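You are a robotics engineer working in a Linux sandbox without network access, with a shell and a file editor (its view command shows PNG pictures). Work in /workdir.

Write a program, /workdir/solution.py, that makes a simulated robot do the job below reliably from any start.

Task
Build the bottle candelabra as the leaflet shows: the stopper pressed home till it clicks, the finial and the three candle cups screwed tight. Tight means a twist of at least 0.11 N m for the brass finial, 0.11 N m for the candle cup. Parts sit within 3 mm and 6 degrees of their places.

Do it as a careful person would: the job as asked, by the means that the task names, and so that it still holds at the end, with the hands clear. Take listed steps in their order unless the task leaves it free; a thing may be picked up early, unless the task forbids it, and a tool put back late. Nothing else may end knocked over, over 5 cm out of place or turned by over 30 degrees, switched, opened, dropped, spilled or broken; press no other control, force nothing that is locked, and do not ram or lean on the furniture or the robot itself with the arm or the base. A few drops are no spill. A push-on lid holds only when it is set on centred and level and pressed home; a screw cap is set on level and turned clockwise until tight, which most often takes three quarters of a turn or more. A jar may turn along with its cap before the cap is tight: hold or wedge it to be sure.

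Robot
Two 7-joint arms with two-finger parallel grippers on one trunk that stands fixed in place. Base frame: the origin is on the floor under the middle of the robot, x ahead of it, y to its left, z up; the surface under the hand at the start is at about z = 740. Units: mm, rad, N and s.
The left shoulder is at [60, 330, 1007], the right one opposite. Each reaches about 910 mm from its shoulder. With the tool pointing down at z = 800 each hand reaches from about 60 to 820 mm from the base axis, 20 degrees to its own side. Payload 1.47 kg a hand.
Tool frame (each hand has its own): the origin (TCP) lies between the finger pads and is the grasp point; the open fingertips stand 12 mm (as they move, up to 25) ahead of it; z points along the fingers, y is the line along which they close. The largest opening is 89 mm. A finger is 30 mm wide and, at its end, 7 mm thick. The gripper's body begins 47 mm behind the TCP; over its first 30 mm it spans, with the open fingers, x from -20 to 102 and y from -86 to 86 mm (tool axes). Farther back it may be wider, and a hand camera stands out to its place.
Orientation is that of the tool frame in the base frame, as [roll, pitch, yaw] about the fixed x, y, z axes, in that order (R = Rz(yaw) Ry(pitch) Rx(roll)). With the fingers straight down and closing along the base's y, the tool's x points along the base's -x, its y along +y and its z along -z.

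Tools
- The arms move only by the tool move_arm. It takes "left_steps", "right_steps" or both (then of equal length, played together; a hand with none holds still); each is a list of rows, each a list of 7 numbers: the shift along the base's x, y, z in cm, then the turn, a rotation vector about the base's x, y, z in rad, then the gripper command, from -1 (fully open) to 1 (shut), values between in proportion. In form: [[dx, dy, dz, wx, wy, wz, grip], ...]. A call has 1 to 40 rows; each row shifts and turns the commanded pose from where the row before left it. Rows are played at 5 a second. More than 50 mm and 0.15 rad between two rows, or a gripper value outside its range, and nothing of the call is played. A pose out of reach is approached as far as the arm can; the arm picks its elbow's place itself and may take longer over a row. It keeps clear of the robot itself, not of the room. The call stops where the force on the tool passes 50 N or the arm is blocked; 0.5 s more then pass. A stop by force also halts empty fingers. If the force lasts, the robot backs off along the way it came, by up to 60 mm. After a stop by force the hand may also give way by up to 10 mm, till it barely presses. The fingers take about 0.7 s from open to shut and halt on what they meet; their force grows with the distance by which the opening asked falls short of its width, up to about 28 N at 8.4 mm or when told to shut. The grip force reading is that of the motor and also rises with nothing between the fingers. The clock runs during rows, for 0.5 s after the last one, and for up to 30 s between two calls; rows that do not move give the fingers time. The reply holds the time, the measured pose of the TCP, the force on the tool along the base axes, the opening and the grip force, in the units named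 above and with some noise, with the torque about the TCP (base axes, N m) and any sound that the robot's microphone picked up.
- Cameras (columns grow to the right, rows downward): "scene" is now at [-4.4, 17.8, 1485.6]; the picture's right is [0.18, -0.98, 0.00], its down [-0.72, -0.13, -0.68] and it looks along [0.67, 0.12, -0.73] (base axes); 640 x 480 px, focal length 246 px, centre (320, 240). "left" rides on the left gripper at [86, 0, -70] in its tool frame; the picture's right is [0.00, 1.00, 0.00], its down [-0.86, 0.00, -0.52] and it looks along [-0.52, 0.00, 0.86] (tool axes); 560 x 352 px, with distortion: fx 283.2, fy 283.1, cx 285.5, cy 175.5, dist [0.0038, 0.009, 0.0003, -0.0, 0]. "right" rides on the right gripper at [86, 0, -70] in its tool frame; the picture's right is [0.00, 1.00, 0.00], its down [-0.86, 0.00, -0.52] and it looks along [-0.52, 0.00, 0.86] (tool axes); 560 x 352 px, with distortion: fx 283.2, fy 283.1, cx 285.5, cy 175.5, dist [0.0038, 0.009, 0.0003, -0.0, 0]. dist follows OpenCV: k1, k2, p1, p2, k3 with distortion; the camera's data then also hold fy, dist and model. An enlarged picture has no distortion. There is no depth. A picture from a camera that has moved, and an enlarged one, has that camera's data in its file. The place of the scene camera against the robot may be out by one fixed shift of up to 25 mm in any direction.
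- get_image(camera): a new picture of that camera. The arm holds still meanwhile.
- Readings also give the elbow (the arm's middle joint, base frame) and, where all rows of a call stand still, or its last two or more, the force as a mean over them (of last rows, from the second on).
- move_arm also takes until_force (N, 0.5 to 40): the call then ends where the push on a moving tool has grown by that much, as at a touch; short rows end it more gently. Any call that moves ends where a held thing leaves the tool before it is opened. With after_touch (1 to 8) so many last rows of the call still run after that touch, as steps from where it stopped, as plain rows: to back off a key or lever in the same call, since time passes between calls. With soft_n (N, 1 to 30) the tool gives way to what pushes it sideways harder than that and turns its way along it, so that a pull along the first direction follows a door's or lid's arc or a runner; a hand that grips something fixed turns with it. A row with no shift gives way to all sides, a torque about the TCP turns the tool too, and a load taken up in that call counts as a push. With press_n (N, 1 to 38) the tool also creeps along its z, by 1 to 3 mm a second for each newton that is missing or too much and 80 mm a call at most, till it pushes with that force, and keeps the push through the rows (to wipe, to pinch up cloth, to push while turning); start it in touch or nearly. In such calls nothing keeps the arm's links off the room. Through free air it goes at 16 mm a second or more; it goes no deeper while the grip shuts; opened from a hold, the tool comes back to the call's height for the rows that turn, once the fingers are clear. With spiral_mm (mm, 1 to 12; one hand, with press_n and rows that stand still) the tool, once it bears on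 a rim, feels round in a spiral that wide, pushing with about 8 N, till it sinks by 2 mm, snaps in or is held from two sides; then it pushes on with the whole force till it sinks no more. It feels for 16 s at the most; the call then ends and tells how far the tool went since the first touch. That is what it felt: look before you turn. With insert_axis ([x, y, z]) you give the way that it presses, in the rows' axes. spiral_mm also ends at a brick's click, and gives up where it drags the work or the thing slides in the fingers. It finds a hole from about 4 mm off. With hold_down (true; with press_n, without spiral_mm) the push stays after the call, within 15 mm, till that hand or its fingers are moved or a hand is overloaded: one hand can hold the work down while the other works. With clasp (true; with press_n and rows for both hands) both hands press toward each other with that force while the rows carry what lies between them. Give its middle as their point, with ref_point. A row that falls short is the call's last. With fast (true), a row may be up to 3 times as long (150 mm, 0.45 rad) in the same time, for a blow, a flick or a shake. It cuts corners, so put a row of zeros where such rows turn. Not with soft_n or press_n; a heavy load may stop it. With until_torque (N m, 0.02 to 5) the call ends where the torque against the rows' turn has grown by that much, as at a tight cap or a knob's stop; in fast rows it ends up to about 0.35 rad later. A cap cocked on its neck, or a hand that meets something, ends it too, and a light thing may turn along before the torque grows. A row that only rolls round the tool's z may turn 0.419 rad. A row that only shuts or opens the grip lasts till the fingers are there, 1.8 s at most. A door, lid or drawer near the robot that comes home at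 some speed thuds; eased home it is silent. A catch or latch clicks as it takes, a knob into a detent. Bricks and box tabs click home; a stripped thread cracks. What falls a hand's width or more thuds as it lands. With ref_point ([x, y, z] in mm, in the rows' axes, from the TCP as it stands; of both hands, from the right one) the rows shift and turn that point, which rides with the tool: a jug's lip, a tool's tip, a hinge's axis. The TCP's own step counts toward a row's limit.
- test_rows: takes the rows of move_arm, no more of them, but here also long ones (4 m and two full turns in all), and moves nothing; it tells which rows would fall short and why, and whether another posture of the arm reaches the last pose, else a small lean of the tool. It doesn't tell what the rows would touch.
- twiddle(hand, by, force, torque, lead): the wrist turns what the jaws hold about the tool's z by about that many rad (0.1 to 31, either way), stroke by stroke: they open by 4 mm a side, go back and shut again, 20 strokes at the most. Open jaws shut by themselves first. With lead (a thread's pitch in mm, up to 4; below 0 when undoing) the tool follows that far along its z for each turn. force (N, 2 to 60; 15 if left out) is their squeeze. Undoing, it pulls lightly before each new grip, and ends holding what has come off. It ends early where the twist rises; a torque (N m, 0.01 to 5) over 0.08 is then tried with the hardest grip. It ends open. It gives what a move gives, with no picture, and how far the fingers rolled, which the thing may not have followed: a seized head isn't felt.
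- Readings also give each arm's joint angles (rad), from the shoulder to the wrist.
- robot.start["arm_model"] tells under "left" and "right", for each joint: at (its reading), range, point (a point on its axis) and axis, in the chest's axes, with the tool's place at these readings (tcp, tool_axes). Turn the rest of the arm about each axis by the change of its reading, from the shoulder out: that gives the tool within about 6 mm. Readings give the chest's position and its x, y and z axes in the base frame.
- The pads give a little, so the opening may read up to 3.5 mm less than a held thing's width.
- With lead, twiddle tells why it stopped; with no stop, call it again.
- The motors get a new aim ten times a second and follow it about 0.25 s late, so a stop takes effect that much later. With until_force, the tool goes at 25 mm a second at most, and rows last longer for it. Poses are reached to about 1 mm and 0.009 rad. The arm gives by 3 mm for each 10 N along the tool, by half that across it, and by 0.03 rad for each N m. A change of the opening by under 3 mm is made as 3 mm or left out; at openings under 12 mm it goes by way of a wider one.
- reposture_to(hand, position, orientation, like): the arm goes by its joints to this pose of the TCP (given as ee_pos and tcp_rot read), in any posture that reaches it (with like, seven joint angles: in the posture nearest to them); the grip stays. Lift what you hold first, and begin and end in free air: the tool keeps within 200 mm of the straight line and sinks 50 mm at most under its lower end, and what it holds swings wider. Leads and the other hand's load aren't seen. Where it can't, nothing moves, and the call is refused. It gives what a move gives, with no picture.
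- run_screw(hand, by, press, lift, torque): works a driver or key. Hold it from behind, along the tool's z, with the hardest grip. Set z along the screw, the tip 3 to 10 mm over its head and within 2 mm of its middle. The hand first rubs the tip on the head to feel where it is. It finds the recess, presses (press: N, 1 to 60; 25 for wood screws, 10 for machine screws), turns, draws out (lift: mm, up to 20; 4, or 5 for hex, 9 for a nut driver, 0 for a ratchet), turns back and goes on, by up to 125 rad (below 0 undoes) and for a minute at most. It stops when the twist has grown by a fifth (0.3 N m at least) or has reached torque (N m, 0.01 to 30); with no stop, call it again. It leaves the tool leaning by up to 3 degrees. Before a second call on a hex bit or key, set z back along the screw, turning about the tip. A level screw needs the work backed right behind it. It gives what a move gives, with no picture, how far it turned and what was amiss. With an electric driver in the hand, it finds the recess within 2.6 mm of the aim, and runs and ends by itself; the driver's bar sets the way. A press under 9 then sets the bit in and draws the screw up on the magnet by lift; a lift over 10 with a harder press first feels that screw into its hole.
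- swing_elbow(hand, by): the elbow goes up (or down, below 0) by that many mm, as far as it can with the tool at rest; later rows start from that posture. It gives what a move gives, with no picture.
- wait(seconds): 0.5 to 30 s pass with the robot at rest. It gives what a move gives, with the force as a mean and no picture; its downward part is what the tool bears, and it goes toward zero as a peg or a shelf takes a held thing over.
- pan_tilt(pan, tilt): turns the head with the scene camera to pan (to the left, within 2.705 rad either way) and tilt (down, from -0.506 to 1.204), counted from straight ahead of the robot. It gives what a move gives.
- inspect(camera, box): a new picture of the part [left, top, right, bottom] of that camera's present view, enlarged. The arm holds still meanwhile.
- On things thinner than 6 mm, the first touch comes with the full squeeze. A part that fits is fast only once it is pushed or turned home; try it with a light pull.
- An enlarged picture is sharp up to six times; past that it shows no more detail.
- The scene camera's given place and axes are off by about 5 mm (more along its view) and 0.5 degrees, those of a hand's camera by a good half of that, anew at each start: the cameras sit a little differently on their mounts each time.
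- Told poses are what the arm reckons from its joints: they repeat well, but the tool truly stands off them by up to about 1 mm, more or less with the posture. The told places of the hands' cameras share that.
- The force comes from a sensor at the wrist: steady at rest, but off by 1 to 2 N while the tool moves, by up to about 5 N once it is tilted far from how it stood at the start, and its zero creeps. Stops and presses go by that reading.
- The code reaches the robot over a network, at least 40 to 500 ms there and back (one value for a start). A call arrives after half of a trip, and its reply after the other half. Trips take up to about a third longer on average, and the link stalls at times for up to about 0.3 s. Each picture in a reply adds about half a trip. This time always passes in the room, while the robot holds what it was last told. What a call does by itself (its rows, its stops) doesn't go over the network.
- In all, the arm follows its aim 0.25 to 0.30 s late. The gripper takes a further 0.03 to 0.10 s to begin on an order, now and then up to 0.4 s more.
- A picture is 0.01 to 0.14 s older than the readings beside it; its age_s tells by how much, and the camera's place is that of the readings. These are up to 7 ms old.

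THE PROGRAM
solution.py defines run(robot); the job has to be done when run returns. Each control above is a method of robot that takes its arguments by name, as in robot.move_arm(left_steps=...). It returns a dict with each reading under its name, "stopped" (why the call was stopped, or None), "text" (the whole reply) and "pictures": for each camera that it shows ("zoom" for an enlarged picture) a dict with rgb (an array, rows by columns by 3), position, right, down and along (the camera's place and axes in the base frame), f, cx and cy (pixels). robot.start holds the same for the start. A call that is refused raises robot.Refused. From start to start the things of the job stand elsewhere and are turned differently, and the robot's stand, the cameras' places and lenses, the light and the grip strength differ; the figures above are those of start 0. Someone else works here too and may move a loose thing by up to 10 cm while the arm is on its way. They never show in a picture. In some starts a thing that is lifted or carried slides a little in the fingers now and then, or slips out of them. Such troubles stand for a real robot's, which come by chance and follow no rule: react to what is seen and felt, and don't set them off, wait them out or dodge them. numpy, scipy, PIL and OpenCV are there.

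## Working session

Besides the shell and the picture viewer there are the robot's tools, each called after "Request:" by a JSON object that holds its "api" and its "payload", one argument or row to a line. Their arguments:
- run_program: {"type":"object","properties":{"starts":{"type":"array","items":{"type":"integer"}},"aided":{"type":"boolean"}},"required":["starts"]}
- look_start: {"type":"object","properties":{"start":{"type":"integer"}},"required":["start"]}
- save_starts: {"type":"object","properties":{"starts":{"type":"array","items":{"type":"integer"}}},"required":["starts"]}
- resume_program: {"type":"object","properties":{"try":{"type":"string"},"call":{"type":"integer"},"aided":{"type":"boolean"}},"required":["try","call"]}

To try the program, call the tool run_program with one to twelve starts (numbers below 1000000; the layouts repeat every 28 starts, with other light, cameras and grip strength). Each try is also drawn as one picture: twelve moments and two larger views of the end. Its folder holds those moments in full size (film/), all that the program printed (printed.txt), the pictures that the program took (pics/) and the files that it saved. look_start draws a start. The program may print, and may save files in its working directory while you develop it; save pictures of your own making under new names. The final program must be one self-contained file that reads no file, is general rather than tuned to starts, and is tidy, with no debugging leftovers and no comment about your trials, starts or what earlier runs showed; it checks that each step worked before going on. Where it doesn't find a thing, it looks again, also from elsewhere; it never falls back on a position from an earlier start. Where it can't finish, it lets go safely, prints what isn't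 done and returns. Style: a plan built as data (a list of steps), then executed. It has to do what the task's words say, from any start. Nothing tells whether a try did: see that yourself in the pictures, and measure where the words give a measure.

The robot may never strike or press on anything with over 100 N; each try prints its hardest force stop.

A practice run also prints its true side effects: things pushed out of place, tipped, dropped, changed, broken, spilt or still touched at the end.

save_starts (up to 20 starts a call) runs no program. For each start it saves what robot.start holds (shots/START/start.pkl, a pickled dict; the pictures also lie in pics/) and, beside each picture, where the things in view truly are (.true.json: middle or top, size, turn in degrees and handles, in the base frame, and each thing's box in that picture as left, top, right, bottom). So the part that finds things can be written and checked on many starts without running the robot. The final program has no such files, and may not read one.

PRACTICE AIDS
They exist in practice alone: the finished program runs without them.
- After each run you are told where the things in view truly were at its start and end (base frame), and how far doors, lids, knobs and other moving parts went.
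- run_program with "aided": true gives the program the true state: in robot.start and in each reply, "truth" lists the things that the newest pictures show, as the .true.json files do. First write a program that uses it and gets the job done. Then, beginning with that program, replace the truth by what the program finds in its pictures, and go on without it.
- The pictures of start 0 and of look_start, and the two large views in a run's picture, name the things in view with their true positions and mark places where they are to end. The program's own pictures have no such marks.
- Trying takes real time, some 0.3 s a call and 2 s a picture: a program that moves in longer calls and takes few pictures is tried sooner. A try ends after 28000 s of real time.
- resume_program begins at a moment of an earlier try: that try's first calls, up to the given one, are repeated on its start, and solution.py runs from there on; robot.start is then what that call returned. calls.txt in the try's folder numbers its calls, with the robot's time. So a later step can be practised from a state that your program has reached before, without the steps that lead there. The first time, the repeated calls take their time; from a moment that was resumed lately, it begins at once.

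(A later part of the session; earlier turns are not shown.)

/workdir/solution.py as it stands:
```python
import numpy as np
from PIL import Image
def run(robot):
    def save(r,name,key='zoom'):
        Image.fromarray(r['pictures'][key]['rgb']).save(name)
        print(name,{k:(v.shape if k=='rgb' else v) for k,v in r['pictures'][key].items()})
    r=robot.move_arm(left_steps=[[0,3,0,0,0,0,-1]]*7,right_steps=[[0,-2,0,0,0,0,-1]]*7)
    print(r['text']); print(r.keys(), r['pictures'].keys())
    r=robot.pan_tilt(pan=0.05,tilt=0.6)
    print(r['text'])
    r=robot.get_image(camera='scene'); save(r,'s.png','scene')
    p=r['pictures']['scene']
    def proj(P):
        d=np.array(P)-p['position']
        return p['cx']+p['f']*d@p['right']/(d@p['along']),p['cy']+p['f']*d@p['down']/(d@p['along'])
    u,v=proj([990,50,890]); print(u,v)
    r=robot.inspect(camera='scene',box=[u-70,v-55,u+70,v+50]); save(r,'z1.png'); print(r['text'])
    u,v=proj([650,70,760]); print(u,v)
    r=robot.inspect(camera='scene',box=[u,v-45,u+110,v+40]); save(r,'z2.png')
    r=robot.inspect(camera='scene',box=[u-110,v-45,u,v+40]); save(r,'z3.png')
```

View /workdir/runs/004_start1/z1.png

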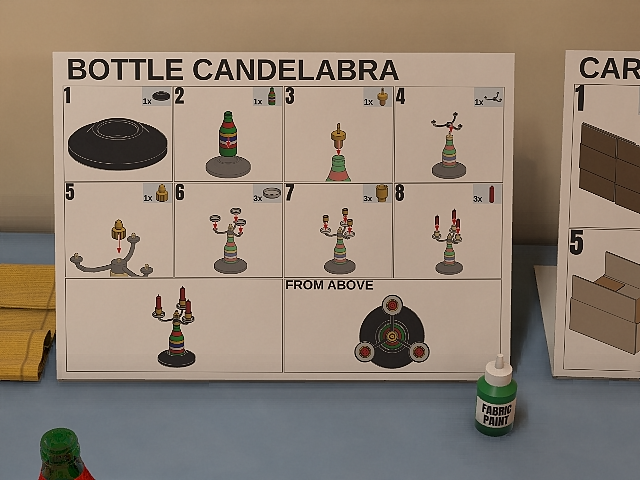

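View /workdir/runs/004_start1/z2.png

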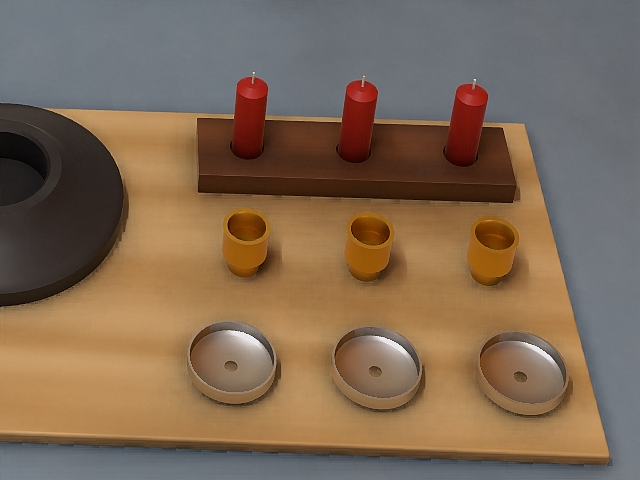

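View /workdir/runs/004_start1/z3.png

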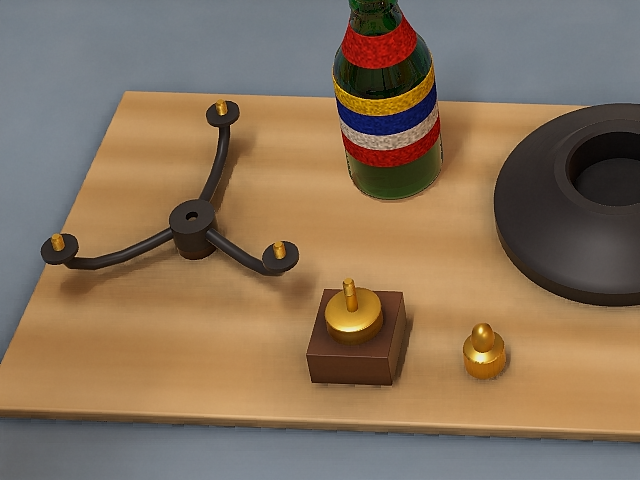

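View /workdir/runs/004_start1/film.png

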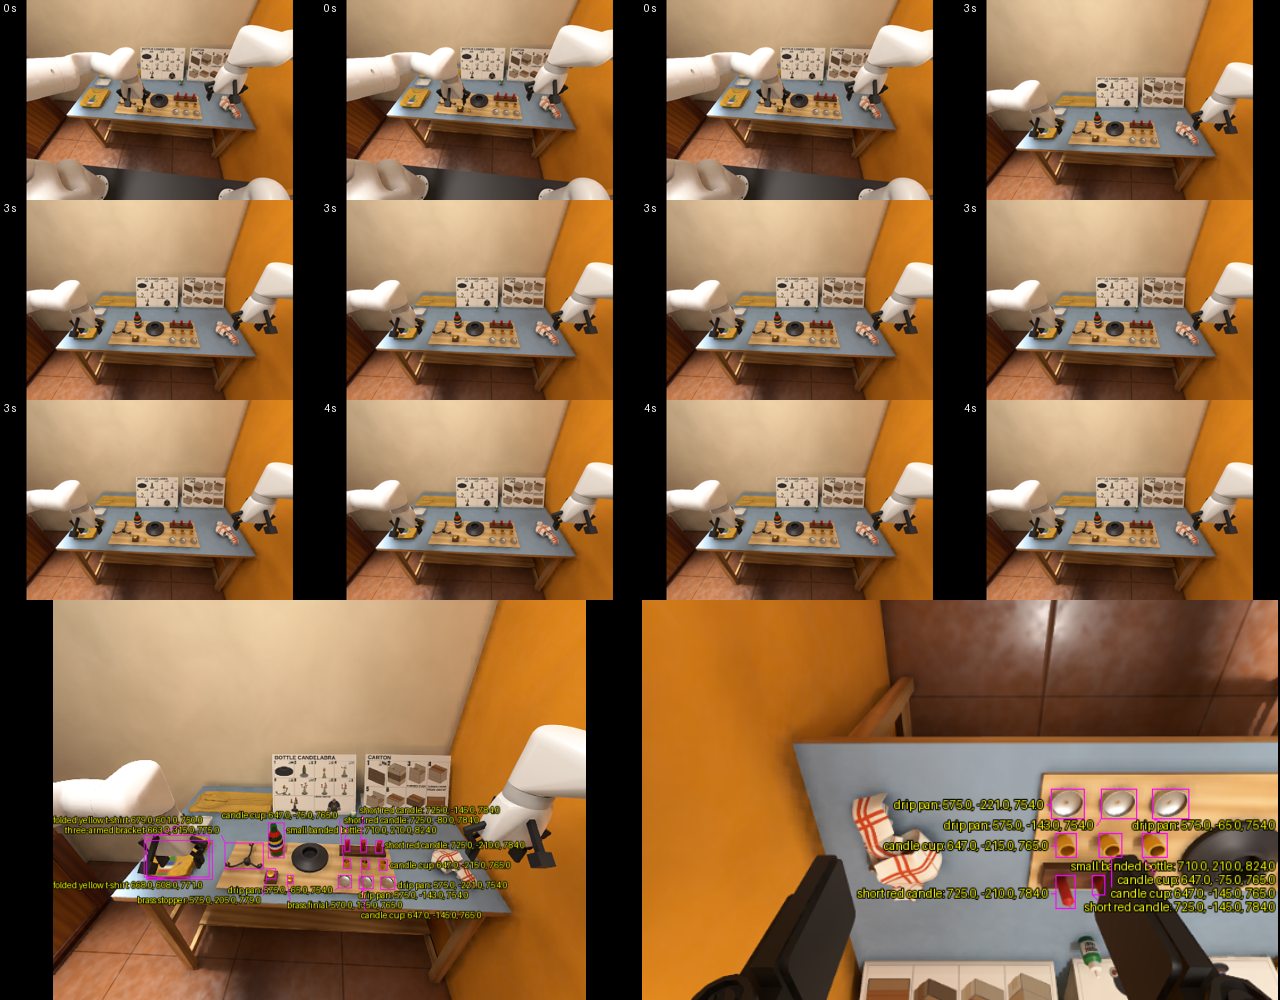

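```bash
mkdir -p /workdir/dev; cd /workdir; cat > dev/lib0.py <<'E'
import json, pickle
import numpy as np, cv2
from PIL import Image
from scipy.spatial.transform import Rotation as Rot
np.set_printoptions(precision=2,suppress=True,linewidth=200)
DOWN=np.diag([-1.,1.,-1.])
def Rz(a): return Rot.from_euler('z',a).as_matrix()
def Ry(a): return Rot.from_euler('y',a).as_matrix()
def Rx(a): return Rot.from_euler('x',a).as_matrix()
def down(yaw=0.): return Rz(yaw)@DOWN
def gripcmd(w): return float(np.clip(1-2*w/89.,-1,1))
class Bot:
    def __init__(s,robot):
        s.r=robot; s.last=robot.start; s.g={h:(-1. if robot.start.get(h+'_width',89)>85 else gripcmd(robot.start[h+'_width'])) for h in('left','right')}; s.n=0
    def pos(s,h): return np.array(s.last[h+'_ee_pos'],float)
    def rot(s,h): return Rot.from_euler('xyz',s.last[h+'_tcp_rot']).as_matrix()
    def say(s,h,tag=''):
        r=s.last
        extra=[l for l in r['text'].split('\n') if not l.startswith(('left','right','chest','head','time'))]
        print(f"[{r['time']:.1f}] {tag} {h} p={s.pos(h)} rv={np.degrees(Rot.from_matrix(s.rot(h)@DOWN.T).as_rotvec())} F={r[h+'_ft_force']} T={r[h+'_torque']} w={r[h+'_width']} gf={r[h+'_gripper_force']} stop={r['stopped']} {extra}")
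    def rows(s,h,rows,tag='',**kw):
        s.last=s.r.move_arm(**{h+'_steps':[[float(x) for x in r] for r in rows]},**kw); s.say(h,tag); return s.last
    def path(s,h,p,R=None,step=40.,turn=.14,n=None):
        d=np.array(p,float)-s.pos(h)
        w=np.zeros(3) if R is None else Rot.from_matrix(R@s.rot(h).T).as_rotvec()
        n=n or int(max(1,np.ceil(np.linalg.norm(d)/step),np.ceil(np.linalg.norm(w)/turn)))
        return [list(d/10/n)+list(w/n)+[s.g[h]]]*n
    def go(s,h,p,R=None,step=40.,turn=.14,tag='go',**kw):
        return s.rows(h,s.path(h,p,R,step,turn),tag,**kw)
    def by(s,h,d,step=40.,tag='by',**kw):
        d=np.array(d,float); n=int(max(1,np.ceil(np.linalg.norm(d)/step)))
        return s.rows(h,[list(d/10/n)+[0,0,0,s.g[h]]]*n,tag,**kw)
    def grip(s,h,w,n=1):
        s.g[h]=gripcmd(w); return s.rows(h,[[0]*6+[s.g[h]]]*n,'grip')
    def camera(s,h):
        R=s.rot(h); p=s.pos(h)+R@[86,0,-70]
        return dict(position=p,right=R@[0,1,0],down=R@[-.856,0,-.517],along=R@[-.517,0,.856],f=283.2,cx=285.5,cy=175.5)
    def shot(s,cam,name=None):
        r=s.r.get_image(camera=cam); p=r['pictures'][cam]
        if name: s.save(p,name,r)
        return p
    def save(s,p,name,r=None):
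        Image.fromarray(p['rgb']).save(name+'.png')
        d={k:v for k,v in p.items() if k!='rgb'}; d['state']={k:v for k,v in s.last.items() if k not in('pictures','text')}
        if r is not None: d['truth']=r.get('truth')
        pickle.dump(d,open(name+'.pkl','wb'))
    def zoom(s,cam,P,half,name,view=None):
        c=view or s.camera(cam); u,v,z=proj(c,P); W,H=(640,480) if cam=='scene' else (560,352)
        hv=max(half*c['f']/z,H/12); hu=hv*W/H
        u=np.clip(u,hu,W-hu); v=np.clip(v,hv,H-hv)
        r=s.r.inspect(camera=cam,box=[float(u-hu),float(v-hv),float(u+hu),float(v+hv)]); p=r['pictures']['zoom']
        s.save(p,name,r); return p
    def truth(s,names=None,cam='scene'):
        r=s.r.get_image(camera=cam); t=r.get('truth')
        if isinstance(t,dict): t=t.get('things',t)
        for x in t or []:
            if names is None or any(n in x['name'] for n in names): print('   T',{k:v for k,v in x.items() if k!='box'})
        return t
def proj(c,P):
    d=np.array(P,float)-c['position']; z=d@c['along']
    return c['cx']+c['f']*(d@c['right'])/z, c['cy']+c['f']*(d@c['down'])/z, z
E
cat > dev/e1.py <<'E'
def run(robot):
    b=Bot(robot)
    print(robot.start.get('truth'))
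    b.go('right',[450,-300,1080],down())
    h='left'
    b.go(h,[760,110,1080],Ry(-0.65)@down())
    b.shot(h,'leaf')
    r=robot.inspect(camera=h,box=[140,0,420,176]); b.save(r['pictures']['zoom'],'leaf_a')
    r=robot.inspect(camera=h,box=[140,120,420,296]); b.save(r['pictures']['zoom'],'leaf_b')
    b.go(h,[600,250,1020],down())
    b.go(h,[540,280,880],Ry(-0.35)@down())
    b.shot(h,'v1')
    b.zoom(h,[663,315,775],60,'bracket')
    b.go(h,[500,170,850],Ry(-0.5)@down())
    b.shot(h,'v2')
    b.zoom(h,[575,205,785],30,'stopper')
    b.zoom(h,[570,135,765],22,'finial')
    b.zoom(h,[710,210,824],85,'bottle')
    b.zoom(h,[685,70,770],60,'foot')
    b.go(h,[500,300,1000],down())
    h='right'
    b.go(h,[510,-143,850],Ry(-0.5)@down())
    b.shot(h,'v3')
    b.zoom(h,[575,-143,754],22,'pan')
    b.zoom(h,[647,-145,765],24,'cup')
    b.zoom(h,[725,-145,790],45,'candle')
E
cat dev/lib0.py dev/e1.py > solution.py
```

```text
(no output)
```

Request:
{"api": "run_program", "payload": {
  "starts": [1],
  "aided": true
}}

```text
start 1: the program ran to its end; ended at 16 s after 21 calls; force stops 0; side effects: none; picture: runs/005_start1/film.png
truly, at the start (base frame, mm): small banded bottle middle [710.0, 210.0, 824.0], turned 0.0 degrees; three-armed bracket middle [663.0, 315.0, 775.0], turned -90.0 degrees; drip pan middle [575.0, -65.0, 754.0], turned 0.0 degrees; short red candle middle [725.0, -80.0, 784.0], turned 0.0 degrees; drip pan middle [575.0, -143.0, 754.0], turned 0.0 degrees; short red candle middle [725.0, -145.0, 784.0], turned 0.0 degrees; drip pan middle [575.0, -221.0, 754.0], turned 0.0 degrees; short red candle middle [725.0, -210.0, 784.0], turned 0.0 degrees; brass stopper middle [575.0, 205.0, 779.0], turned 0.0 degrees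; brass finial middle [570.0, 135.0, 765.0], turned 0.0 degrees; candle cup middle [647.0, -75.0, 765.0], turned 0.0 degrees; candle cup middle [647.0, -145.0, 765.0], turned 0.0 degrees; candle cup middle [647.0, -215.0, 765.0], turned 0.0 degrees; work board middle [650.0, 70.0, 756.0], turned -90.0 degrees; iron foot middle [685.0, 70.0, 766.0], turned -90.0 degrees
truly, at the end (base frame, mm): small banded bottle middle [710.0, 210.0, 824.0], turned 0.0 degrees; three-armed bracket middle [663.0, 315.0, 775.0], turned -90.0 degrees; drip pan middle [575.0, -65.0, 754.0], turned 0.0 degrees; short red candle middle [725.0, -80.0, 784.0], turned 0.0 degrees; drip pan middle [575.0, -143.0, 754.0], turned 0.0 degrees; short red candle middle [725.0, -145.0, 784.0], turned 0.0 degrees; drip pan middle [575.0, -221.0, 754.0], turned 0.0 degrees; short red candle middle [725.0, -210.0, 784.0], turned 0.0 degrees; brass stopper middle [575.0, 205.0, 779.0], turned 0.0 degrees; brass finial middle [570.0, 135.0, 765.0], turned 0.0 degrees; candle cup middle [647.0, -75.0, 765.0], turned 0.0 degrees; candle cup middle [647.0, -145.0, 765.0], turned 0.0 degrees; candle cup middle [647.0, -215.0, 765.0], turned 0.0 degrees; work board middle [650.0, 70.0, 756.0], turned -90.0 degrees; iron foot middle [685.0, 70.0, 766.0], turned -90.0 degrees; tea towel middle [677.0, -489.0, 761.0], its own corners [[565.0, -495.0, 741.0], [656.0, -537.0, 741.0], [805.0, -512.0, 741.0], [662.0, -516.0, 799.0]], 20% lying open
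], 'yaw': 0.0, 'tilt': 0, 'foot_top_z': [749.0, 819.0]}, {'name': 'drip pan', 'centre': [575.0, -143.0, 754.0], 'size': [48.0, 47.0, 11.0], 'yaw': 0.0, 'tilt': 0, 'foot_top_z': [749.0, 760.0]}, {'name': 'short red candle', 'centre': [725.0, -145.0, 784.0], 'size': [19.0, 19.0, 70.0], 'yaw': 0.0, 'tilt': 0, 'foot_top_z': [749.0, 819.0]}, {'name': 'drip pan', 'centre': [575.0, -221.0, 754.0], 'size': [48.0, 47.0, 11.0], 'yaw': 0.0, 'tilt': 0, 'foot_top_z': [749.0, 760.0]}, {'name': 'short red candle', 'centre': [725.0, -210.0, 784.0], 'size': [19.0, 19.0, 70.0], 'yaw': 0.0, 'tilt': 0, 'foot_top_z': [749.0, 819.0]}, {'name': 'brass stopper', 'centre': [575.0, 205.0, 779.0], 'size': [30.0, 30.0, 56.0], 'yaw': 0.0, 'tilt': 0, 'foot_top_z': [751.0, 807.0]}, {'name': 'brass finial', 'centre': [570.0, 135.0, 765.0], 'size': [22.0, 21.0, 32.0], 'yaw': 0.0, 'tilt': 0, 'foot_top_z': [749.0, 781.0]}, {'name': 'candle cup', 'centre': [647.0, -75.0, 765.0], 'size': [26.0, 26.0, 33.0], 'yaw': 0.0, 'tilt': 0, 'foot_top_z': [749.0, 782.0]}, {'name': 'candle cup', 'centre': [647.0, -145.0, 765.0], 'size': [26.0, 26.0, 33.0], 'yaw': 0.0, 'tilt': 0, 'foot_top_z': [749.0, 782.0]}, {'name': 'candle cup', 'centre': [647.0, -215.0, 765.0], 'size': [26.0, 26.0, 33.0], 'yaw': 0.0, 'tilt': 0, 'foot_top_z': [749.0, 782.0]}, {'name': 'work board', 'centre': [650.0, 70.0, 756.0], 'size': [660.0, 240.0, 33.0], 'yaw': -90.0, 'tilt': 0, 'foot_top_z': [740.0, 773.0]}, {'name': 'iron foot', 'centre': [685.0, 70.0, 766.0], 'size': [150.0, 150.0, 35.0], 'yaw': -90.0, 'tilt': 0, 'foot_top_z': [749.0, 784.0]}]
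[1.3] go right p=[ 450.5 -300.4 1080. ] rv=[0.09 0.17 0.09] F=[0.0, 0.0, 0.1] T=[-0.01, 0.0, 0.0] w=88.9 gf=0.0 stop=None []
[3.8] go left p=[ 760.2  109.2 1079.4] rv=[  0.23 -36.9    0.15] F=[0.1, 0.0, 0.0] T=[0.01, -0.01, 0.0] w=88.9 gf=0.0 stop=None []
[6.4] go left p=[ 599.1  250.6 1020.6] rv=[-0.44 -0.51 -0.21] F=[0.2, -0.1, 0.3] T=[0.01, 0.05, 0.0] w=88.9 gf=0.1 stop=None []
[7.8] go left p=[541.  279.8 880.1] rv=[  0.21 -19.94   0.06] F=[0.1, 0.2, 0.3] T=[-0.02, 0.03, 0.0] w=88.9 gf=0.1 stop=None []
[9.7] go left p=[499.4 170.4 849.6] rv=[ -0.15 -28.59   0.15] F=[0.1, 0.1, 0.2] T=[0.0, 0.01, 0.01] w=88.9 gf=0.1 stop=None []
[12.5] go left p=[499.5 299.  999.4] rv=[-0.32 -0.23 -0.44] F=[0.4, 0.4, -0.1] T=[-0.06, 0.06, 0.01] w=88.9 gf=0.1 stop=None []
[14.9] go right p=[ 510.  -142.4  849.2] rv=[ -0.21 -28.59  -0.08] F=[-0.1, -0.3, 0.3] T=[0.03, 0.0, 0.01] w=88.9 gf=0.1 stop=None []
```

```bash
cd /workdir; cat > dev/montage.py <<'E'
import sys
from PIL import Image
out=sys.argv[1]; cols=int(sys.argv[2]); fs=sys.argv[3:]
sc=1.
if fs[0].startswith('x'): sc=float(fs[0][1:]); fs=fs[1:]
ims=[Image.open(f).convert('RGB') for f in fs]
ims=[i.resize((int(i.width*sc),int(i.height*sc)),Image.LANCZOS) for i in ims]
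w=max(i.width for i in ims); h=max(i.height for i in ims)
M=Image.new('RGB',(w*cols,h*((len(ims)+cols-1)//cols)))
for k,i in enumerate(ims): M.paste(i,(w*(k%cols),h*(k//cols)))
M.save(out)
E
cd runs/005_start1; python3 - <<'E'
from PIL import Image
for n in 'leaf leaf_a leaf_b v1 bracket v2 stopper finial bottle foot v3 pan cup candle'.split():
    i=Image.open(n+'.png'); print(n,i.size); i.rotate(180).save('r_'+n+'.png')
E
python3 ../../dev/montage.py /tmp/a.png 2 r_leaf.png r_leaf_a.png r_leaf_b.png r_bracket.png;  python3 ../../dev/montage.py /tmp/b.png 2 r_stopper.png r_finial.png r_bottle.png r_foot.png r_pan.png r_cup.png r_candle.png r_v3.png
```

```text
leaf (560, 352)
leaf_a (560, 350)
leaf_b (560, 350)
v1 (560, 352)
bracket (560, 350)
v2 (560, 352)
stopper (560, 350)
finial (560, 350)
bottle (560, 350)
foot (560, 350)
v3 (560, 352)
pan (560, 350)
cup (560, 350)
candle (560, 350)
```

View /tmp/a.png

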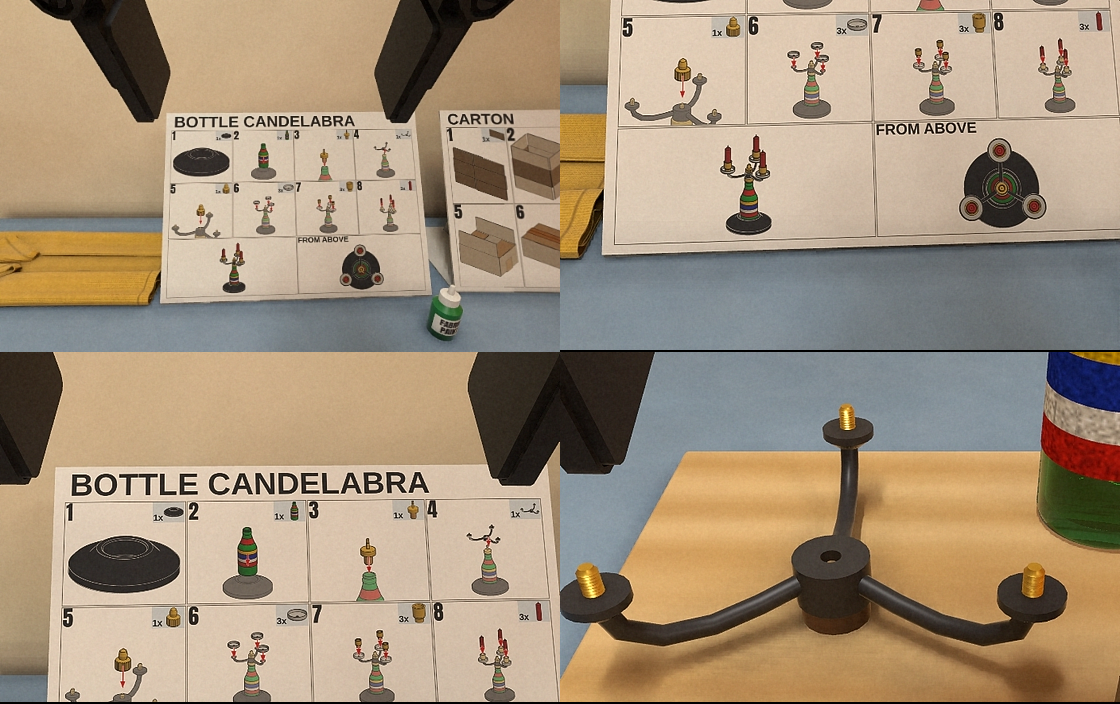

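View /tmp/b.png

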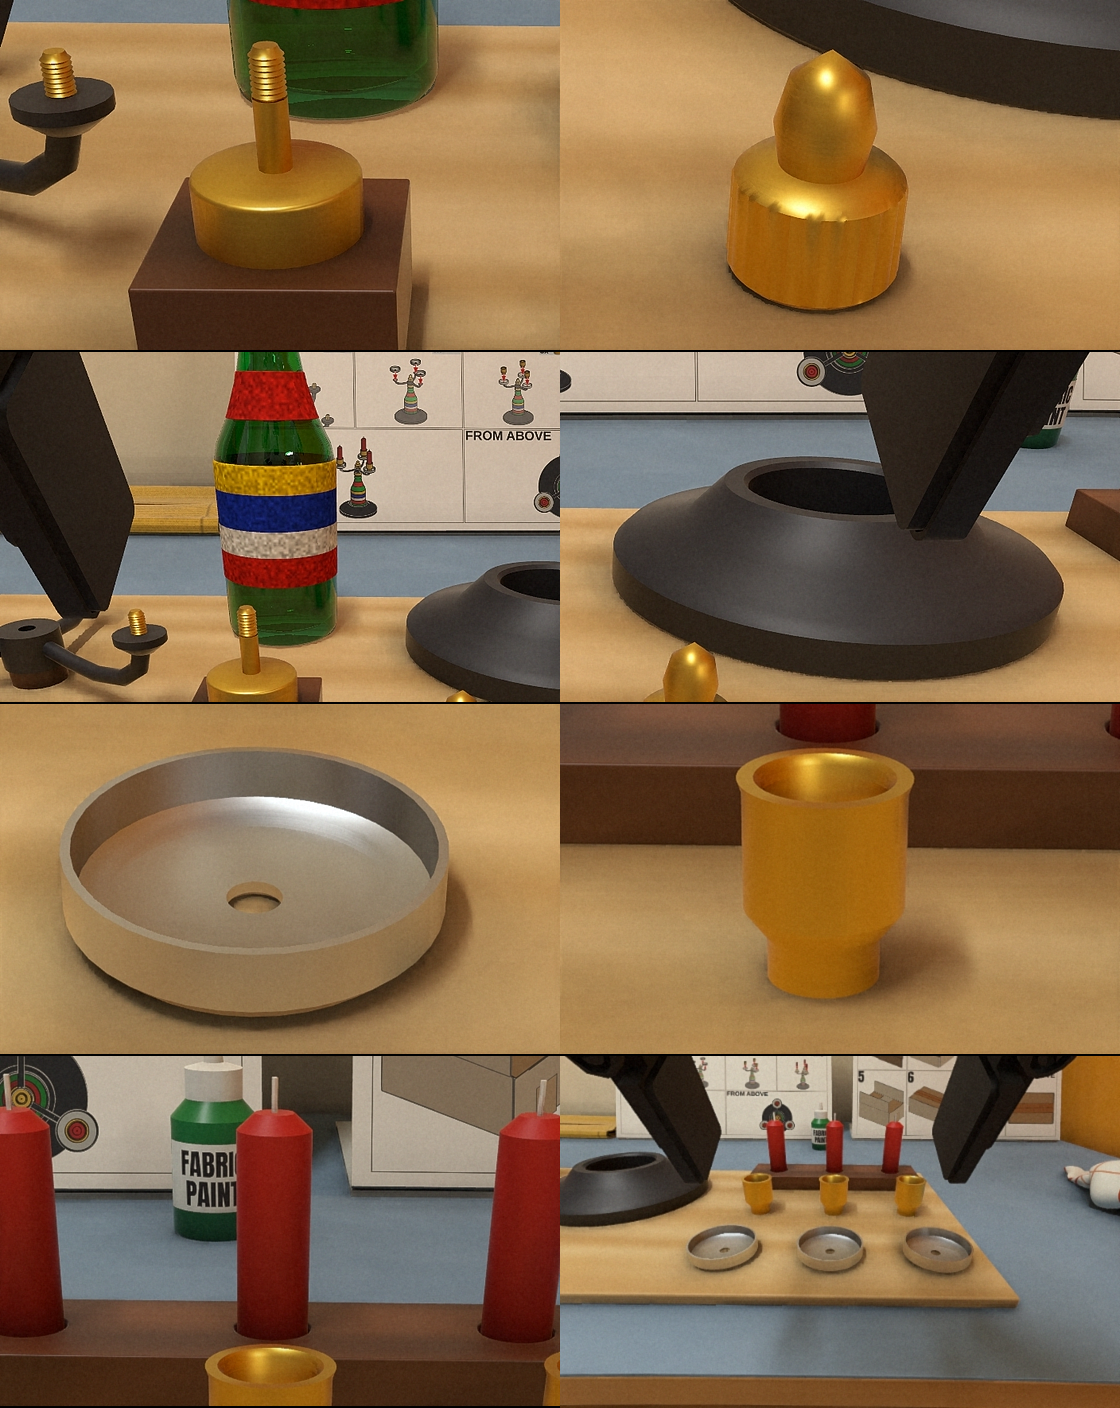

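```bash
cd /workdir; cat > dev/kin.py <<'E'
import numpy as np, pickle
from scipy.spatial.transform import Rotation as Rot
from scipy.optimize import least_squares
class Arm:
    def __init__(s,m,chest=(0,0,1007)):
        s.q0=np.array(m['at']); s.P=np.array(m['point'])+chest; s.A=np.array(m['axis']); s.A/=np.linalg.norm(s.A,axis=1)[:,None]
        s.tcp=np.array(m['tcp'])+chest; s.R0=np.array(m['tool_axes']).T; s.rng=np.array(m['range'])
    def fk(s,q,allp=False):
        R=np.eye(3); t=np.zeros(3); pts=[]
        for i in range(7):
            pts.append(R@s.P[i]+t)
            Ri=Rot.from_rotvec(s.A[i]*(q[i]-s.q0[i])).as_matrix()
            t=t+R@(s.P[i]-Ri@s.P[i]); R=R@Ri
        if allp: return R@s.tcp+t,R@s.R0,pts
        return R@s.tcp+t,R@s.R0
    def ik(s,p,R,q=None):
        q=s.q0 if q is None else q
        def f(x):
            pp,RR=s.fk(x); return np.r_[pp-p,300*Rot.from_matrix(RR@R.T).as_rotvec(),0.05*(x-q)]
        r=least_squares(f,np.clip(q,s.rng[:,0]+.06,s.rng[:,1]-.06),bounds=(s.rng[:,0]+.05,s.rng[:,1]-.05),max_nfev=80)
        return r.x,np.linalg.norm(r.fun[:6])
if __name__=='__main__':
    np.set_printoptions(precision=2,suppress=True,linewidth=200)
    st=pickle.load(open('shots/1/start.pkl','rb'))
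    DOWN=np.diag([-1.,1,-1])
    for h in('left','right'):
        a=Arm(st['arm_model'][h])
        for q4 in (0,.1,.2,.3,.4,.5,.6,.7,.8,1.0):
            q=a.q0.copy(); q[3]=q4; _,_,pts=a.fk(q,True); print(h,q4,np.linalg.norm(pts[4]-pts[0]))
        sh=a.P[0]
        for name,p in dict(centre=(685,70,970),A=(757,70,980),B=(649,132,980),C=(649,8,980),Ahi=(757,70,1050),candle=(725,-80,810),cup=(647,-215,780),pan=(575,-221,770),bottle=(710,210,930)).items():
            az=np.arctan2(p[1]-sh[1],p[0]-sh[0]); out=[]
            for tilt in(0,10,20,30,45):
                R=Rot.from_euler('z',az).as_matrix()@Rot.from_euler('y',-np.radians(tilt)).as_matrix()@DOWN
                q,e=a.ik(np.array(p,float),R); out.append(f"{tilt}: e={e:.0f} q4={q[3]:.2f} q7={q[6]:.2f}")
            print(h,name,round(np.degrees(az)),' | '.join(out))
E
python3 dev/kin.py
```

```text
left 0 636.0252304563346
left 0.1 641.6335769256747
left 0.2 645.649632294664
left 0.3 648.0631456650711
left 0.4 648.867959125778
left 0.5 648.0620196660919
left 0.6 645.6473831691776
left 0.7 641.6302104130452
left 0.8 636.0207551517603
left 1.0 620.0863520143633
left centre -23 0: e=0 q4=0.78 q7=-3.00 | 10: e=0 q4=1.24 q7=-3.00 | 20: e=0 q4=1.53 q7=-3.00 | 30: e=0 q4=1.75 q7=-3.00 | 45: e=0 q4=1.98 q7=-3.00
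left A -20 0: e=42 q4=0.40 q7=-3.00 | 10: e=8 q4=0.40 q7=-3.00 | 20: e=0 q4=1.05 q7=-3.00 | 30: e=0 q4=1.37 q7=-3.00 | 45: e=0 q4=1.66 q7=-3.00
left B -19 0: e=0 q4=1.27 q7=-3.00 | 10: e=0 q4=1.56 q7=-3.00 | 20: e=0 q4=1.79 q7=-3.00 | 30: e=0 q4=1.98 q7=-3.00 | 45: e=0 q4=2.20 q7=-3.00
left C -29 0: e=0 q4=0.81 q7=-3.00 | 10: e=0 q4=1.26 q7=-3.00 | 20: e=0 q4=1.54 q7=-3.00 | 30: e=0 q4=1.76 q7=-3.00 | 45: e=0 q4=2.00 q7=-3.00
left Ahi -20 0: e=61 q4=0.40 q7=-3.00 | 10: e=27 q4=0.40 q7=-3.00 | 20: e=0 q4=0.74 q7=-3.00 | 30: e=0 q4=1.21 q7=-3.00 | 45: e=0 q4=1.57 q7=-3.00
left candle -32 0: e=45 q4=0.40 q7=-3.00 | 10: e=13 q4=0.40 q7=-3.00 | 20: e=0 q4=0.93 q7=-3.00 | 30: e=0 q4=1.24 q7=-3.00 | 45: e=0 q4=1.47 q7=-2.94
left cup -43 0: e=60 q4=0.40 q7=-3.00 | 10: e=28 q4=0.40 q7=-3.00 | 20: e=0 q4=0.58 q7=-3.00 | 30: e=0 q4=1.06 q7=-3.00 | 45: e=0 q4=1.31 q7=-2.94
left pan -47 0: e=23 q4=0.40 q7=-3.00 | 10: e=0 q4=0.78 q7=-3.00 | 20: e=0 q4=1.18 q7=-3.00 | 30: e=0 q4=1.41 q7=-3.00 | 45: e=0 q4=1.58 q7=-2.88
left bottle -10 0: e=0 q4=1.10 q7=-3.00 | 10: e=0 q4=1.43 q7=-3.00 | 20: e=0 q4=1.68 q7=-3.00 | 30: e=0 q4=1.87 q7=-3.00 | 45: e=0 q4=2.08 q7=-2.98
right 0 635.8840355798984
right 0.1 641.4949671923218
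right 0.2 645.5139015950961
right 0.3 647.9305814749929
right 0.4 648.7388413949719
right 0.5 647.9366197368332
right 0.6 645.5259627162924
right 0.7 641.5130203978619
right 0.8 635.9080347816109
right 1.0 619.9832363024249
right centre 33 0: e=38 q4=0.40 q7=-3.00 | 10: e=4 q4=0.40 q7=-3.00 | 20: e=0 q4=1.09 q7=-3.00 | 30: e=0 q4=1.39 q7=-3.00 | 45: e=0 q4=1.68 q7=-3.00
right A 30 0: e=85 q4=0.40 q7=-3.00 | 10: e=52 q4=0.40 q7=-3.00 | 20: e=19 q4=0.40 q7=-3.00 | 30: e=0 q4=0.84 q7=-3.00 | 45: e=0 q4=1.31 q7=-3.00
right B 38 0: e=45 q4=0.40 q7=-3.00 | 10: e=11 q4=0.40 q7=-3.00 | 20: e=0 q4=1.00 q7=-3.00 | 30: e=0 q4=1.34 q7=-3.00 | 45: e=0 q4=1.64 q7=-3.00
right C 30 0: e=0 q4=0.67 q7=-3.00 | 10: e=0 q4=1.20 q7=-3.00 | 20: e=0 q4=1.50 q7=-3.00 | 30: e=0 q4=1.72 q7=-3.00 | 45: e=0 q4=1.97 q7=-3.00
right Ahi 30 0: e=103 q4=0.40 q7=-3.00 | 10: e=69 q4=0.40 q7=-3.00 | 20: e=36 q4=0.40 q7=-3.00 | 30: e=3 q4=0.40 q7=-3.00 | 45: e=0 q4=1.19 q7=-3.00
right candle 21 0: e=11 q4=0.89 q7=-2.75 | 10: e=0 q4=1.16 q7=-2.68 | 20: e=0 q4=1.41 q7=-2.56 | 30: e=0 q4=1.56 q7=-2.35 | 45: e=0 q4=1.65 q7=-1.87
right cup 11 0: e=0 q4=1.61 q7=-2.62 | 10: e=0 q4=1.81 q7=-2.55 | 20: e=0 q4=1.95 q7=-2.38 | 30: e=0 q4=2.01 q7=-2.02 | 45: e=0 q4=2.25 q7=-2.53
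right pan 12 0: e=0 q4=1.95 q7=-2.57 | 10: e=0 q4=2.12 q7=-2.49 | 20: e=0 q4=2.21 q7=-2.24 | 30: e=0 q4=2.23 q7=-1.76 | 45: e=0 q4=2.47 q7=-2.34
right bottle 40 0: e=107 q4=0.40 q7=-3.00 | 10: e=74 q4=0.40 q7=-3.00 | 20: e=43 q4=0.40 q7=-3.00 | 30: e=13 q4=0.40 q7=-3.00 | 45: e=0 q4=1.01 q7=-3.00
```

```bash
cd /workdir; cat > dev/e2.py <<'E'
def run(robot):
    b=Bot(robot)
    h='left'
    b.go(h,[560,40,800],down())
    for w in (89,70,55,48,40,30,22,14,0):
        b.grip(h,w,2)
        b.go(h,[560,40,779],down())
        b.by(h,[0,0,-25],step=2,until_force=4,tag=f'touch {w}')
        b.last=robot.wait(seconds=.5); b.say(h,'wait')
        b.by(h,[0,0,10])
    b.go(h,[540,60,900],down())
    # side views
    for w in (89,30):
        b.grip(h,w,2); b.shot(h,f'fing{w}')
    b.grip(h,89)
    b.go(h,[500,170,900],Ry(-1.0)@down())
    b.go(h,[530,170,825],Ry(-1.0)@down())
    b.shot(h,'side0')
    b.zoom(h,[575,205,785],28,'stopper')
    b.zoom(h,[570,135,765],20,'finial')
    b.go(h,[530,315,825],Ry(-1.0)@down())
    b.zoom(h,[630,315,775],50,'bracket')
    b.go(h,[530,210,900],Ry(-1.0)@down())
    b.zoom(h,[710,210,824],85,'bottle')
    b.zoom(h,[710,210,875],35,'neck')
    b.go(h,[530,70,830],Ry(-1.0)@down())
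    b.zoom(h,[685,70,770],55,'foot')
    b.go(h,[500,200,1000],down())
    b.go(h,[480,330,1000],down())
    h='right'
    b.go(h,[480,-143,900],Ry(-1.0)@down())
    b.go(h,[530,-143,815],Ry(-1.0)@down())
    b.zoom(h,[575,-143,754],20,'pan')
    b.zoom(h,[647,-145,765],22,'cup')
    b.zoom(h,[725,-145,790],40,'candle')
    b.go(h,[480,-143,950],down())
    print(b.last['text'])
E
cat dev/lib0.py dev/e2.py > solution.py
```

```text
(no output)
```

Request:
{"api": "run_program", "payload": {
  "starts": [1]
}}

```text
start 1: the program ran to its end; ended at 82 s after 72 calls; force stops 0; side effects: none; picture: runs/006_start1/film.png
truly, at the start (base frame, mm): small banded bottle middle [710.0, 210.0, 824.0], turned 0.0 degrees; three-armed bracket middle [663.0, 315.0, 775.0], turned -90.0 degrees; drip pan middle [575.0, -65.0, 754.0], turned 0.0 degrees; short red candle middle [725.0, -80.0, 784.0], turned 0.0 degrees; drip pan middle [575.0, -143.0, 754.0], turned 0.0 degrees; short red candle middle [725.0, -145.0, 784.0], turned 0.0 degrees; drip pan middle [575.0, -221.0, 754.0], turned 0.0 degrees; short red candle middle [725.0, -210.0, 784.0], turned 0.0 degrees; brass stopper middle [575.0, 205.0, 779.0], turned 0.0 degrees; brass finial middle [570.0, 135.0, 765.0], turned 0.0 degrees; candle cup middle [647.0, -75.0, 765.0], turned 0.0 degrees; candle cup middle [647.0, -145.0, 765.0], turned 0.0 degrees; candle cup middle [647.0, -215.0, 765.0], turned 0.0 degrees; work board middle [650.0, 70.0, 756.0], turned -90.0 degrees; iron foot middle [685.0, 70.0, 766.0], turned -90.0 degrees
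truly, at the end (base frame, mm): small banded bottle middle [710.0, 210.0, 824.0], turned 0.0 degrees; three-armed bracket middle [663.0, 315.0, 775.0], turned -90.0 degrees; drip pan middle [575.0, -65.0, 754.0], turned 0.0 degrees; short red candle middle [725.0, -80.0, 784.0], turned 0.0 degrees; drip pan middle [575.0, -143.0, 754.0], turned 0.0 degrees; short red candle middle [725.0, -145.0, 784.0], turned 0.0 degrees; drip pan middle [575.0, -221.0, 754.0], turned 0.0 degrees; short red candle middle [725.0, -210.0, 784.0], turned 0.0 degrees; brass stopper middle [575.0, 205.0, 779.0], turned 0.0 degrees; brass finial middle [570.0, 135.0, 765.0], turned 0.0 degrees; candle cup middle [647.0, -75.0, 765.0], turned 0.0 degrees; candle cup middle [647.0, -145.0, 765.0], turned 0.0 degrees; candle cup middle [647.0, -215.0, 765.0], turned 0.0 degrees; work board middle [650.0, 70.0, 756.0], turned -90.0 degrees; iron foot middle [685.0, 70.0, 766.0], turned -90.0 degrees; folded yellow t-shirt middle [668.0, 608.0, 771.0], turned -89.0 degrees
[]
[58.7] grip left p=[539.8  59.9 900.5] rv=[-0.03 -0.11  0.09] F=[-0.1, 0.2, 0.0] T=[-0.03, 0.0, 0.01] w=88.9 gf=0.1 stop=None []
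[60.3] grip left p=[539.8  59.9 900.5] rv=[-0.03 -0.11  0.09] F=[0.0, 0.3, 0.0] T=[-0.04, 0.0, 0.01] w=29.6 gf=0.1 stop=None []
[61.8] grip left p=[539.8  59.9 900.5] rv=[-0.03 -0.11  0.09] F=[0.0, 0.2, 0.0] T=[-0.02, 0.0, 0.01] w=88.9 gf=0.0 stop=None []
[64.0] go left p=[499.  170.1 899.8] rv=[ -0.2  -57.3   -0.12] F=[-0.5, -0.5, 0.3] T=[0.08, -0.04, 0.08] w=88.9 gf=0.0 stop=None []
[65.2] go left p=[530.8 170.2 824.1] rv=[  0.14 -57.3    0.02] F=[0.0, -0.1, 0.3] T=[0.05, 0.01, 0.03] w=88.9 gf=0.1 stop=None []
[67.6] go left p=[529.3 314.  825.2] rv=[  0.14 -57.18   0.02] F=[-0.2, 0.5, 0.0] T=[0.0, -0.04, -0.05] w=88.9 gf=0.0 stop=None []
[69.3] go left p=[530.  209.8 900.2] rv=[  0.2  -57.3    0.05] F=[-0.2, -0.3, 0.3] T=[0.07, 0.0, 0.04] w=88.5 gf=0.0 stop=None []
[71.1] go left p=[531.1  70.1 829.9] rv=[  0.2  -57.3    0.05] F=[-0.1, -0.2, -0.2] T=[0.05, -0.05, 0.03] w=88.9 gf=0.0 stop=None []
[73.8] go left p=[ 498.8  200.4 1000.8] rv=[-0.32 -0.11 -0.32] F=[0.0, 0.1, 0.0] T=[0.0, 0.01, 0.0] w=88.9 gf=0.0 stop=None []
[75.2] go left p=[ 480.1  329.2 1000.2] rv=[-0.09  0.17  0.32] F=[0.2, 0.4, 0.1] T=[-0.03, 0.06, 0.02] w=88.9 gf=0.0 stop=None []
[77.5] go right p=[ 480.4 -142.9  900.2] rv=[  0.09 -57.41  -0.09] F=[-0.4, -0.1, 0.1] T=[0.01, -0.01, 0.02] w=88.9 gf=0.0 stop=None []
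[78.7] go right p=[ 529.8 -143.2  814.5] rv=[ -0.05 -57.41  -0.05] F=[-0.6, -0.4, 0.1] T=[0.03, -0.02, 0.05] w=88.9 gf=0.2 stop=None []
[81.8] go right p=[ 480.1 -143.   950.1] rv=[0.21 0.4  0.21] F=[-0.3, -0.4, 0.1] T=[0.06, -0.03, 0.01] w=88.9 gf=0.1 stop=None []
time: 81.8
left_ee_pos: [480.5, 329.7, 1000.2]
left_tcp_rot: [-3.142, -0.005, -3.135]
left_ft_force: [0.0, -0.1, 0.1]
left_torque: [0.02, 0.01, 0.0]
left_width: 88.9
left_gripper_force: 0.0
left_joint angles: [0.454, -0.197, -0.421, 2.135, -0.086, 1.192, -3.061]
left_elbow: [60.0, 353.8, 1304.0]
right_ee_pos: [480.1, -143.0, 950.1]
right_tcp_rot: [3.138, -0.007, -3.138]
right_ft_force: [-0.3, -0.4, 0.1]
right_torque: [0.06, -0.03, 0.01]
right_width: 88.9
right_gripper_force: 0.1
right_joint angles: [1.222, -0.014, -0.803, 2.101, -0.005, 1.056, -2.723]
right_elbow: [107.0, -312.0, 1300.0]
right joints allow a turn about the tool's z of: [5.76, -0.349]
chest position: [-0.3, 0.0, 1007.0]
chest axes: [[1.0, 0.0, 0.0001], [0.0, 1.0, 0.0], [-0.0001, 0.0, 1.0]]
head pan, tilt: [0.096, 0.805]
```

```bash
cd /workdir/runs/006_start1; head -47 printed.txt | grep -E "touch|wait" | cut -c1-260;  python3 - <<'E'
from PIL import Image
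for n in 'stopper finial bracket bottle neck foot pan cup candle fing30'.split():
    i=Image.open(n+'.png'); i.rotate(180).save('r_'+n+'.png')
E
python3 ../../dev/montage.py /tmp/b.png 2 r_stopper.png r_finial.png r_bracket.png r_bottle.png r_neck.png r_foot.png r_pan.png r_cup.png r_candle.png r_fing30.png
```

```text
[7.3] touch 89 left p=[560.3  39.9 760.9] rv=[-0.03 -0.    0.09] F=[0.0, 0.2, 0.3] T=[-0.03, 0.0, 0.01] w=88.9 gf=0.5 stop=stopped in row 13 (left hand): the force on the tool changed by as much as was asked; the commanded pose now lies on the row's line, as f
[8.4] wait left p=[560.4  40.1 760.9] rv=[-0.03 -0.    0.09] F=[-0.2, 0.1, 0.3] T=[-0.01, -0.01, 0.0] w=88.9 gf=0.3 stop=None []
[13.5] touch 70 left p=[560.2  39.9 767. ] rv=[-0.03 -0.    0.09] F=[0.3, -0.1, 0.7] T=[-0.02, 0.03, 0.0] w=69.8 gf=0.3 stop=stopped in row 8 (left hand): the force on the tool changed by as much as was asked; the commanded pose now lies on the row's line, as 
[14.6] wait left p=[560.2  39.9 767. ] rv=[-0.03 -0.    0.09] F=[0.0, 0.0, 0.5] T=[-0.01, 0.04, 0.0] w=69.8 gf=0.1 stop=None []
[19.4] touch 55 left p=[560.3  39.3 770.7] rv=[ 0.02 -0.   -0.21] F=[0.0, 0.1, 0.5] T=[-0.03, 0.01, 0.0] w=55.0 gf=0.0 stop=stopped in row 7 (left hand): the force on the tool changed by as much as was asked; the commanded pose now lies on the row's line, as f
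[20.5] wait left p=[560.3  39.4 770.7] rv=[ 0.02 -0.   -0.21] F=[0.0, 0.2, 0.3] T=[-0.03, 0.01, 0.0] w=55.0 gf=0.1 stop=None []
[25.3] touch 48 left p=[561.2  40.  771.8] rv=[0.03 0.   0.44] F=[0.0, 0.1, 0.4] T=[-0.03, 0.02, 0.0] w=48.0 gf=0.0 stop=stopped in row 7 (left hand): the force on the tool changed by as much as was asked; the commanded pose now lies on the row's line, as far 
[26.4] wait left p=[560.1  39.8 771.7] rv=[-0.03 -0.    0.32] F=[0.0, 0.2, 0.1] T=[-0.02, 0.01, 0.0] w=48.0 gf=0.1 stop=None []
[31.0] touch 40 left p=[560.4  40.2 772.6] rv=[ 0.02 -0.   -0.09] F=[0.2, 0.2, 0.5] T=[-0.04, 0.01, 0.01] w=40.2 gf=0.0 stop=stopped in row 5 (left hand): the force on the tool changed by as much as was asked; the commanded pose now lies on the row's line, as 
[32.0] wait left p=[560.3  40.2 772.6] rv=[ 0.02 -0.   -0.09] F=[0.0, 0.2, 0.3] T=[-0.03, 0.01, 0.01] w=40.2 gf=0.0 stop=None []
[36.6] touch 30 left p=[560.5  39.8 773.4] rv=[ 0.02 -0.   -0.09] F=[-0.2, 0.3, 0.3] T=[-0.03, -0.01, 0.01] w=30.0 gf=0.1 stop=stopped in row 6 (left hand): the force on the tool changed by as much as was asked; the commanded pose now lies on the row's line, a
[37.6] wait left p=[560.5  39.9 773.4] rv=[ 0.02 -0.   -0.09] F=[-0.1, 0.1, 0.1] T=[-0.01, 0.0, 0.01] w=30.0 gf=0.0 stop=None []
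[42.3] touch 22 left p=[560.   39.6 773.7] rv=[ 0.02 -0.   -0.09] F=[-0.1, -0.1, 0.4] T=[0.0, -0.02, 0.01] w=21.8 gf=0.1 stop=stopped in row 6 (left hand): the force on the tool changed by as much as was asked; the commanded pose now lies on the row's line, as
[43.3] wait left p=[559.9  39.8 773.7] rv=[ 0.02 -0.   -0.09] F=[-0.1, 0.1, 0.2] T=[0.0, -0.01, 0.01] w=21.8 gf=0.1 stop=None []
[47.9] touch 14 left p=[560.8  39.9 773.8] rv=[ 0.02 -0.   -0.09] F=[-0.1, 0.4, 0.5] T=[-0.04, 0.01, 0.0] w=14.0 gf=0.1 stop=stopped in row 6 (left hand): the force on the tool changed by as much as was asked; the commanded pose now lies on the row's line, as 
[49.0] wait left p=[560.8  39.9 773.8] rv=[ 0.02 -0.   -0.09] F=[-0.1, 0.2, 0.2] T=[-0.02, 0.0, 0.01] w=14.0 gf=0.0 stop=None []
[53.6] touch 0 left p=[560.8  40.  772.9] rv=[-0.03 -0.    0.09] F=[-0.1, 0.1, 0.2] T=[-0.01, -0.01, 0.01] w=0.0 gf=23.1 stop=stopped in row 6 (left hand): the force on the tool changed by as much as was asked; the commanded pose now lies on the row's line, as
[54.6] wait left p=[559.6  39.7 773. ] rv=[-0.03 -0.    0.09] F=[-0.1, 0.2, 0.2] T=[-0.02, 0.0, 0.01] w=0.0 gf=22.5 stop=None []
```

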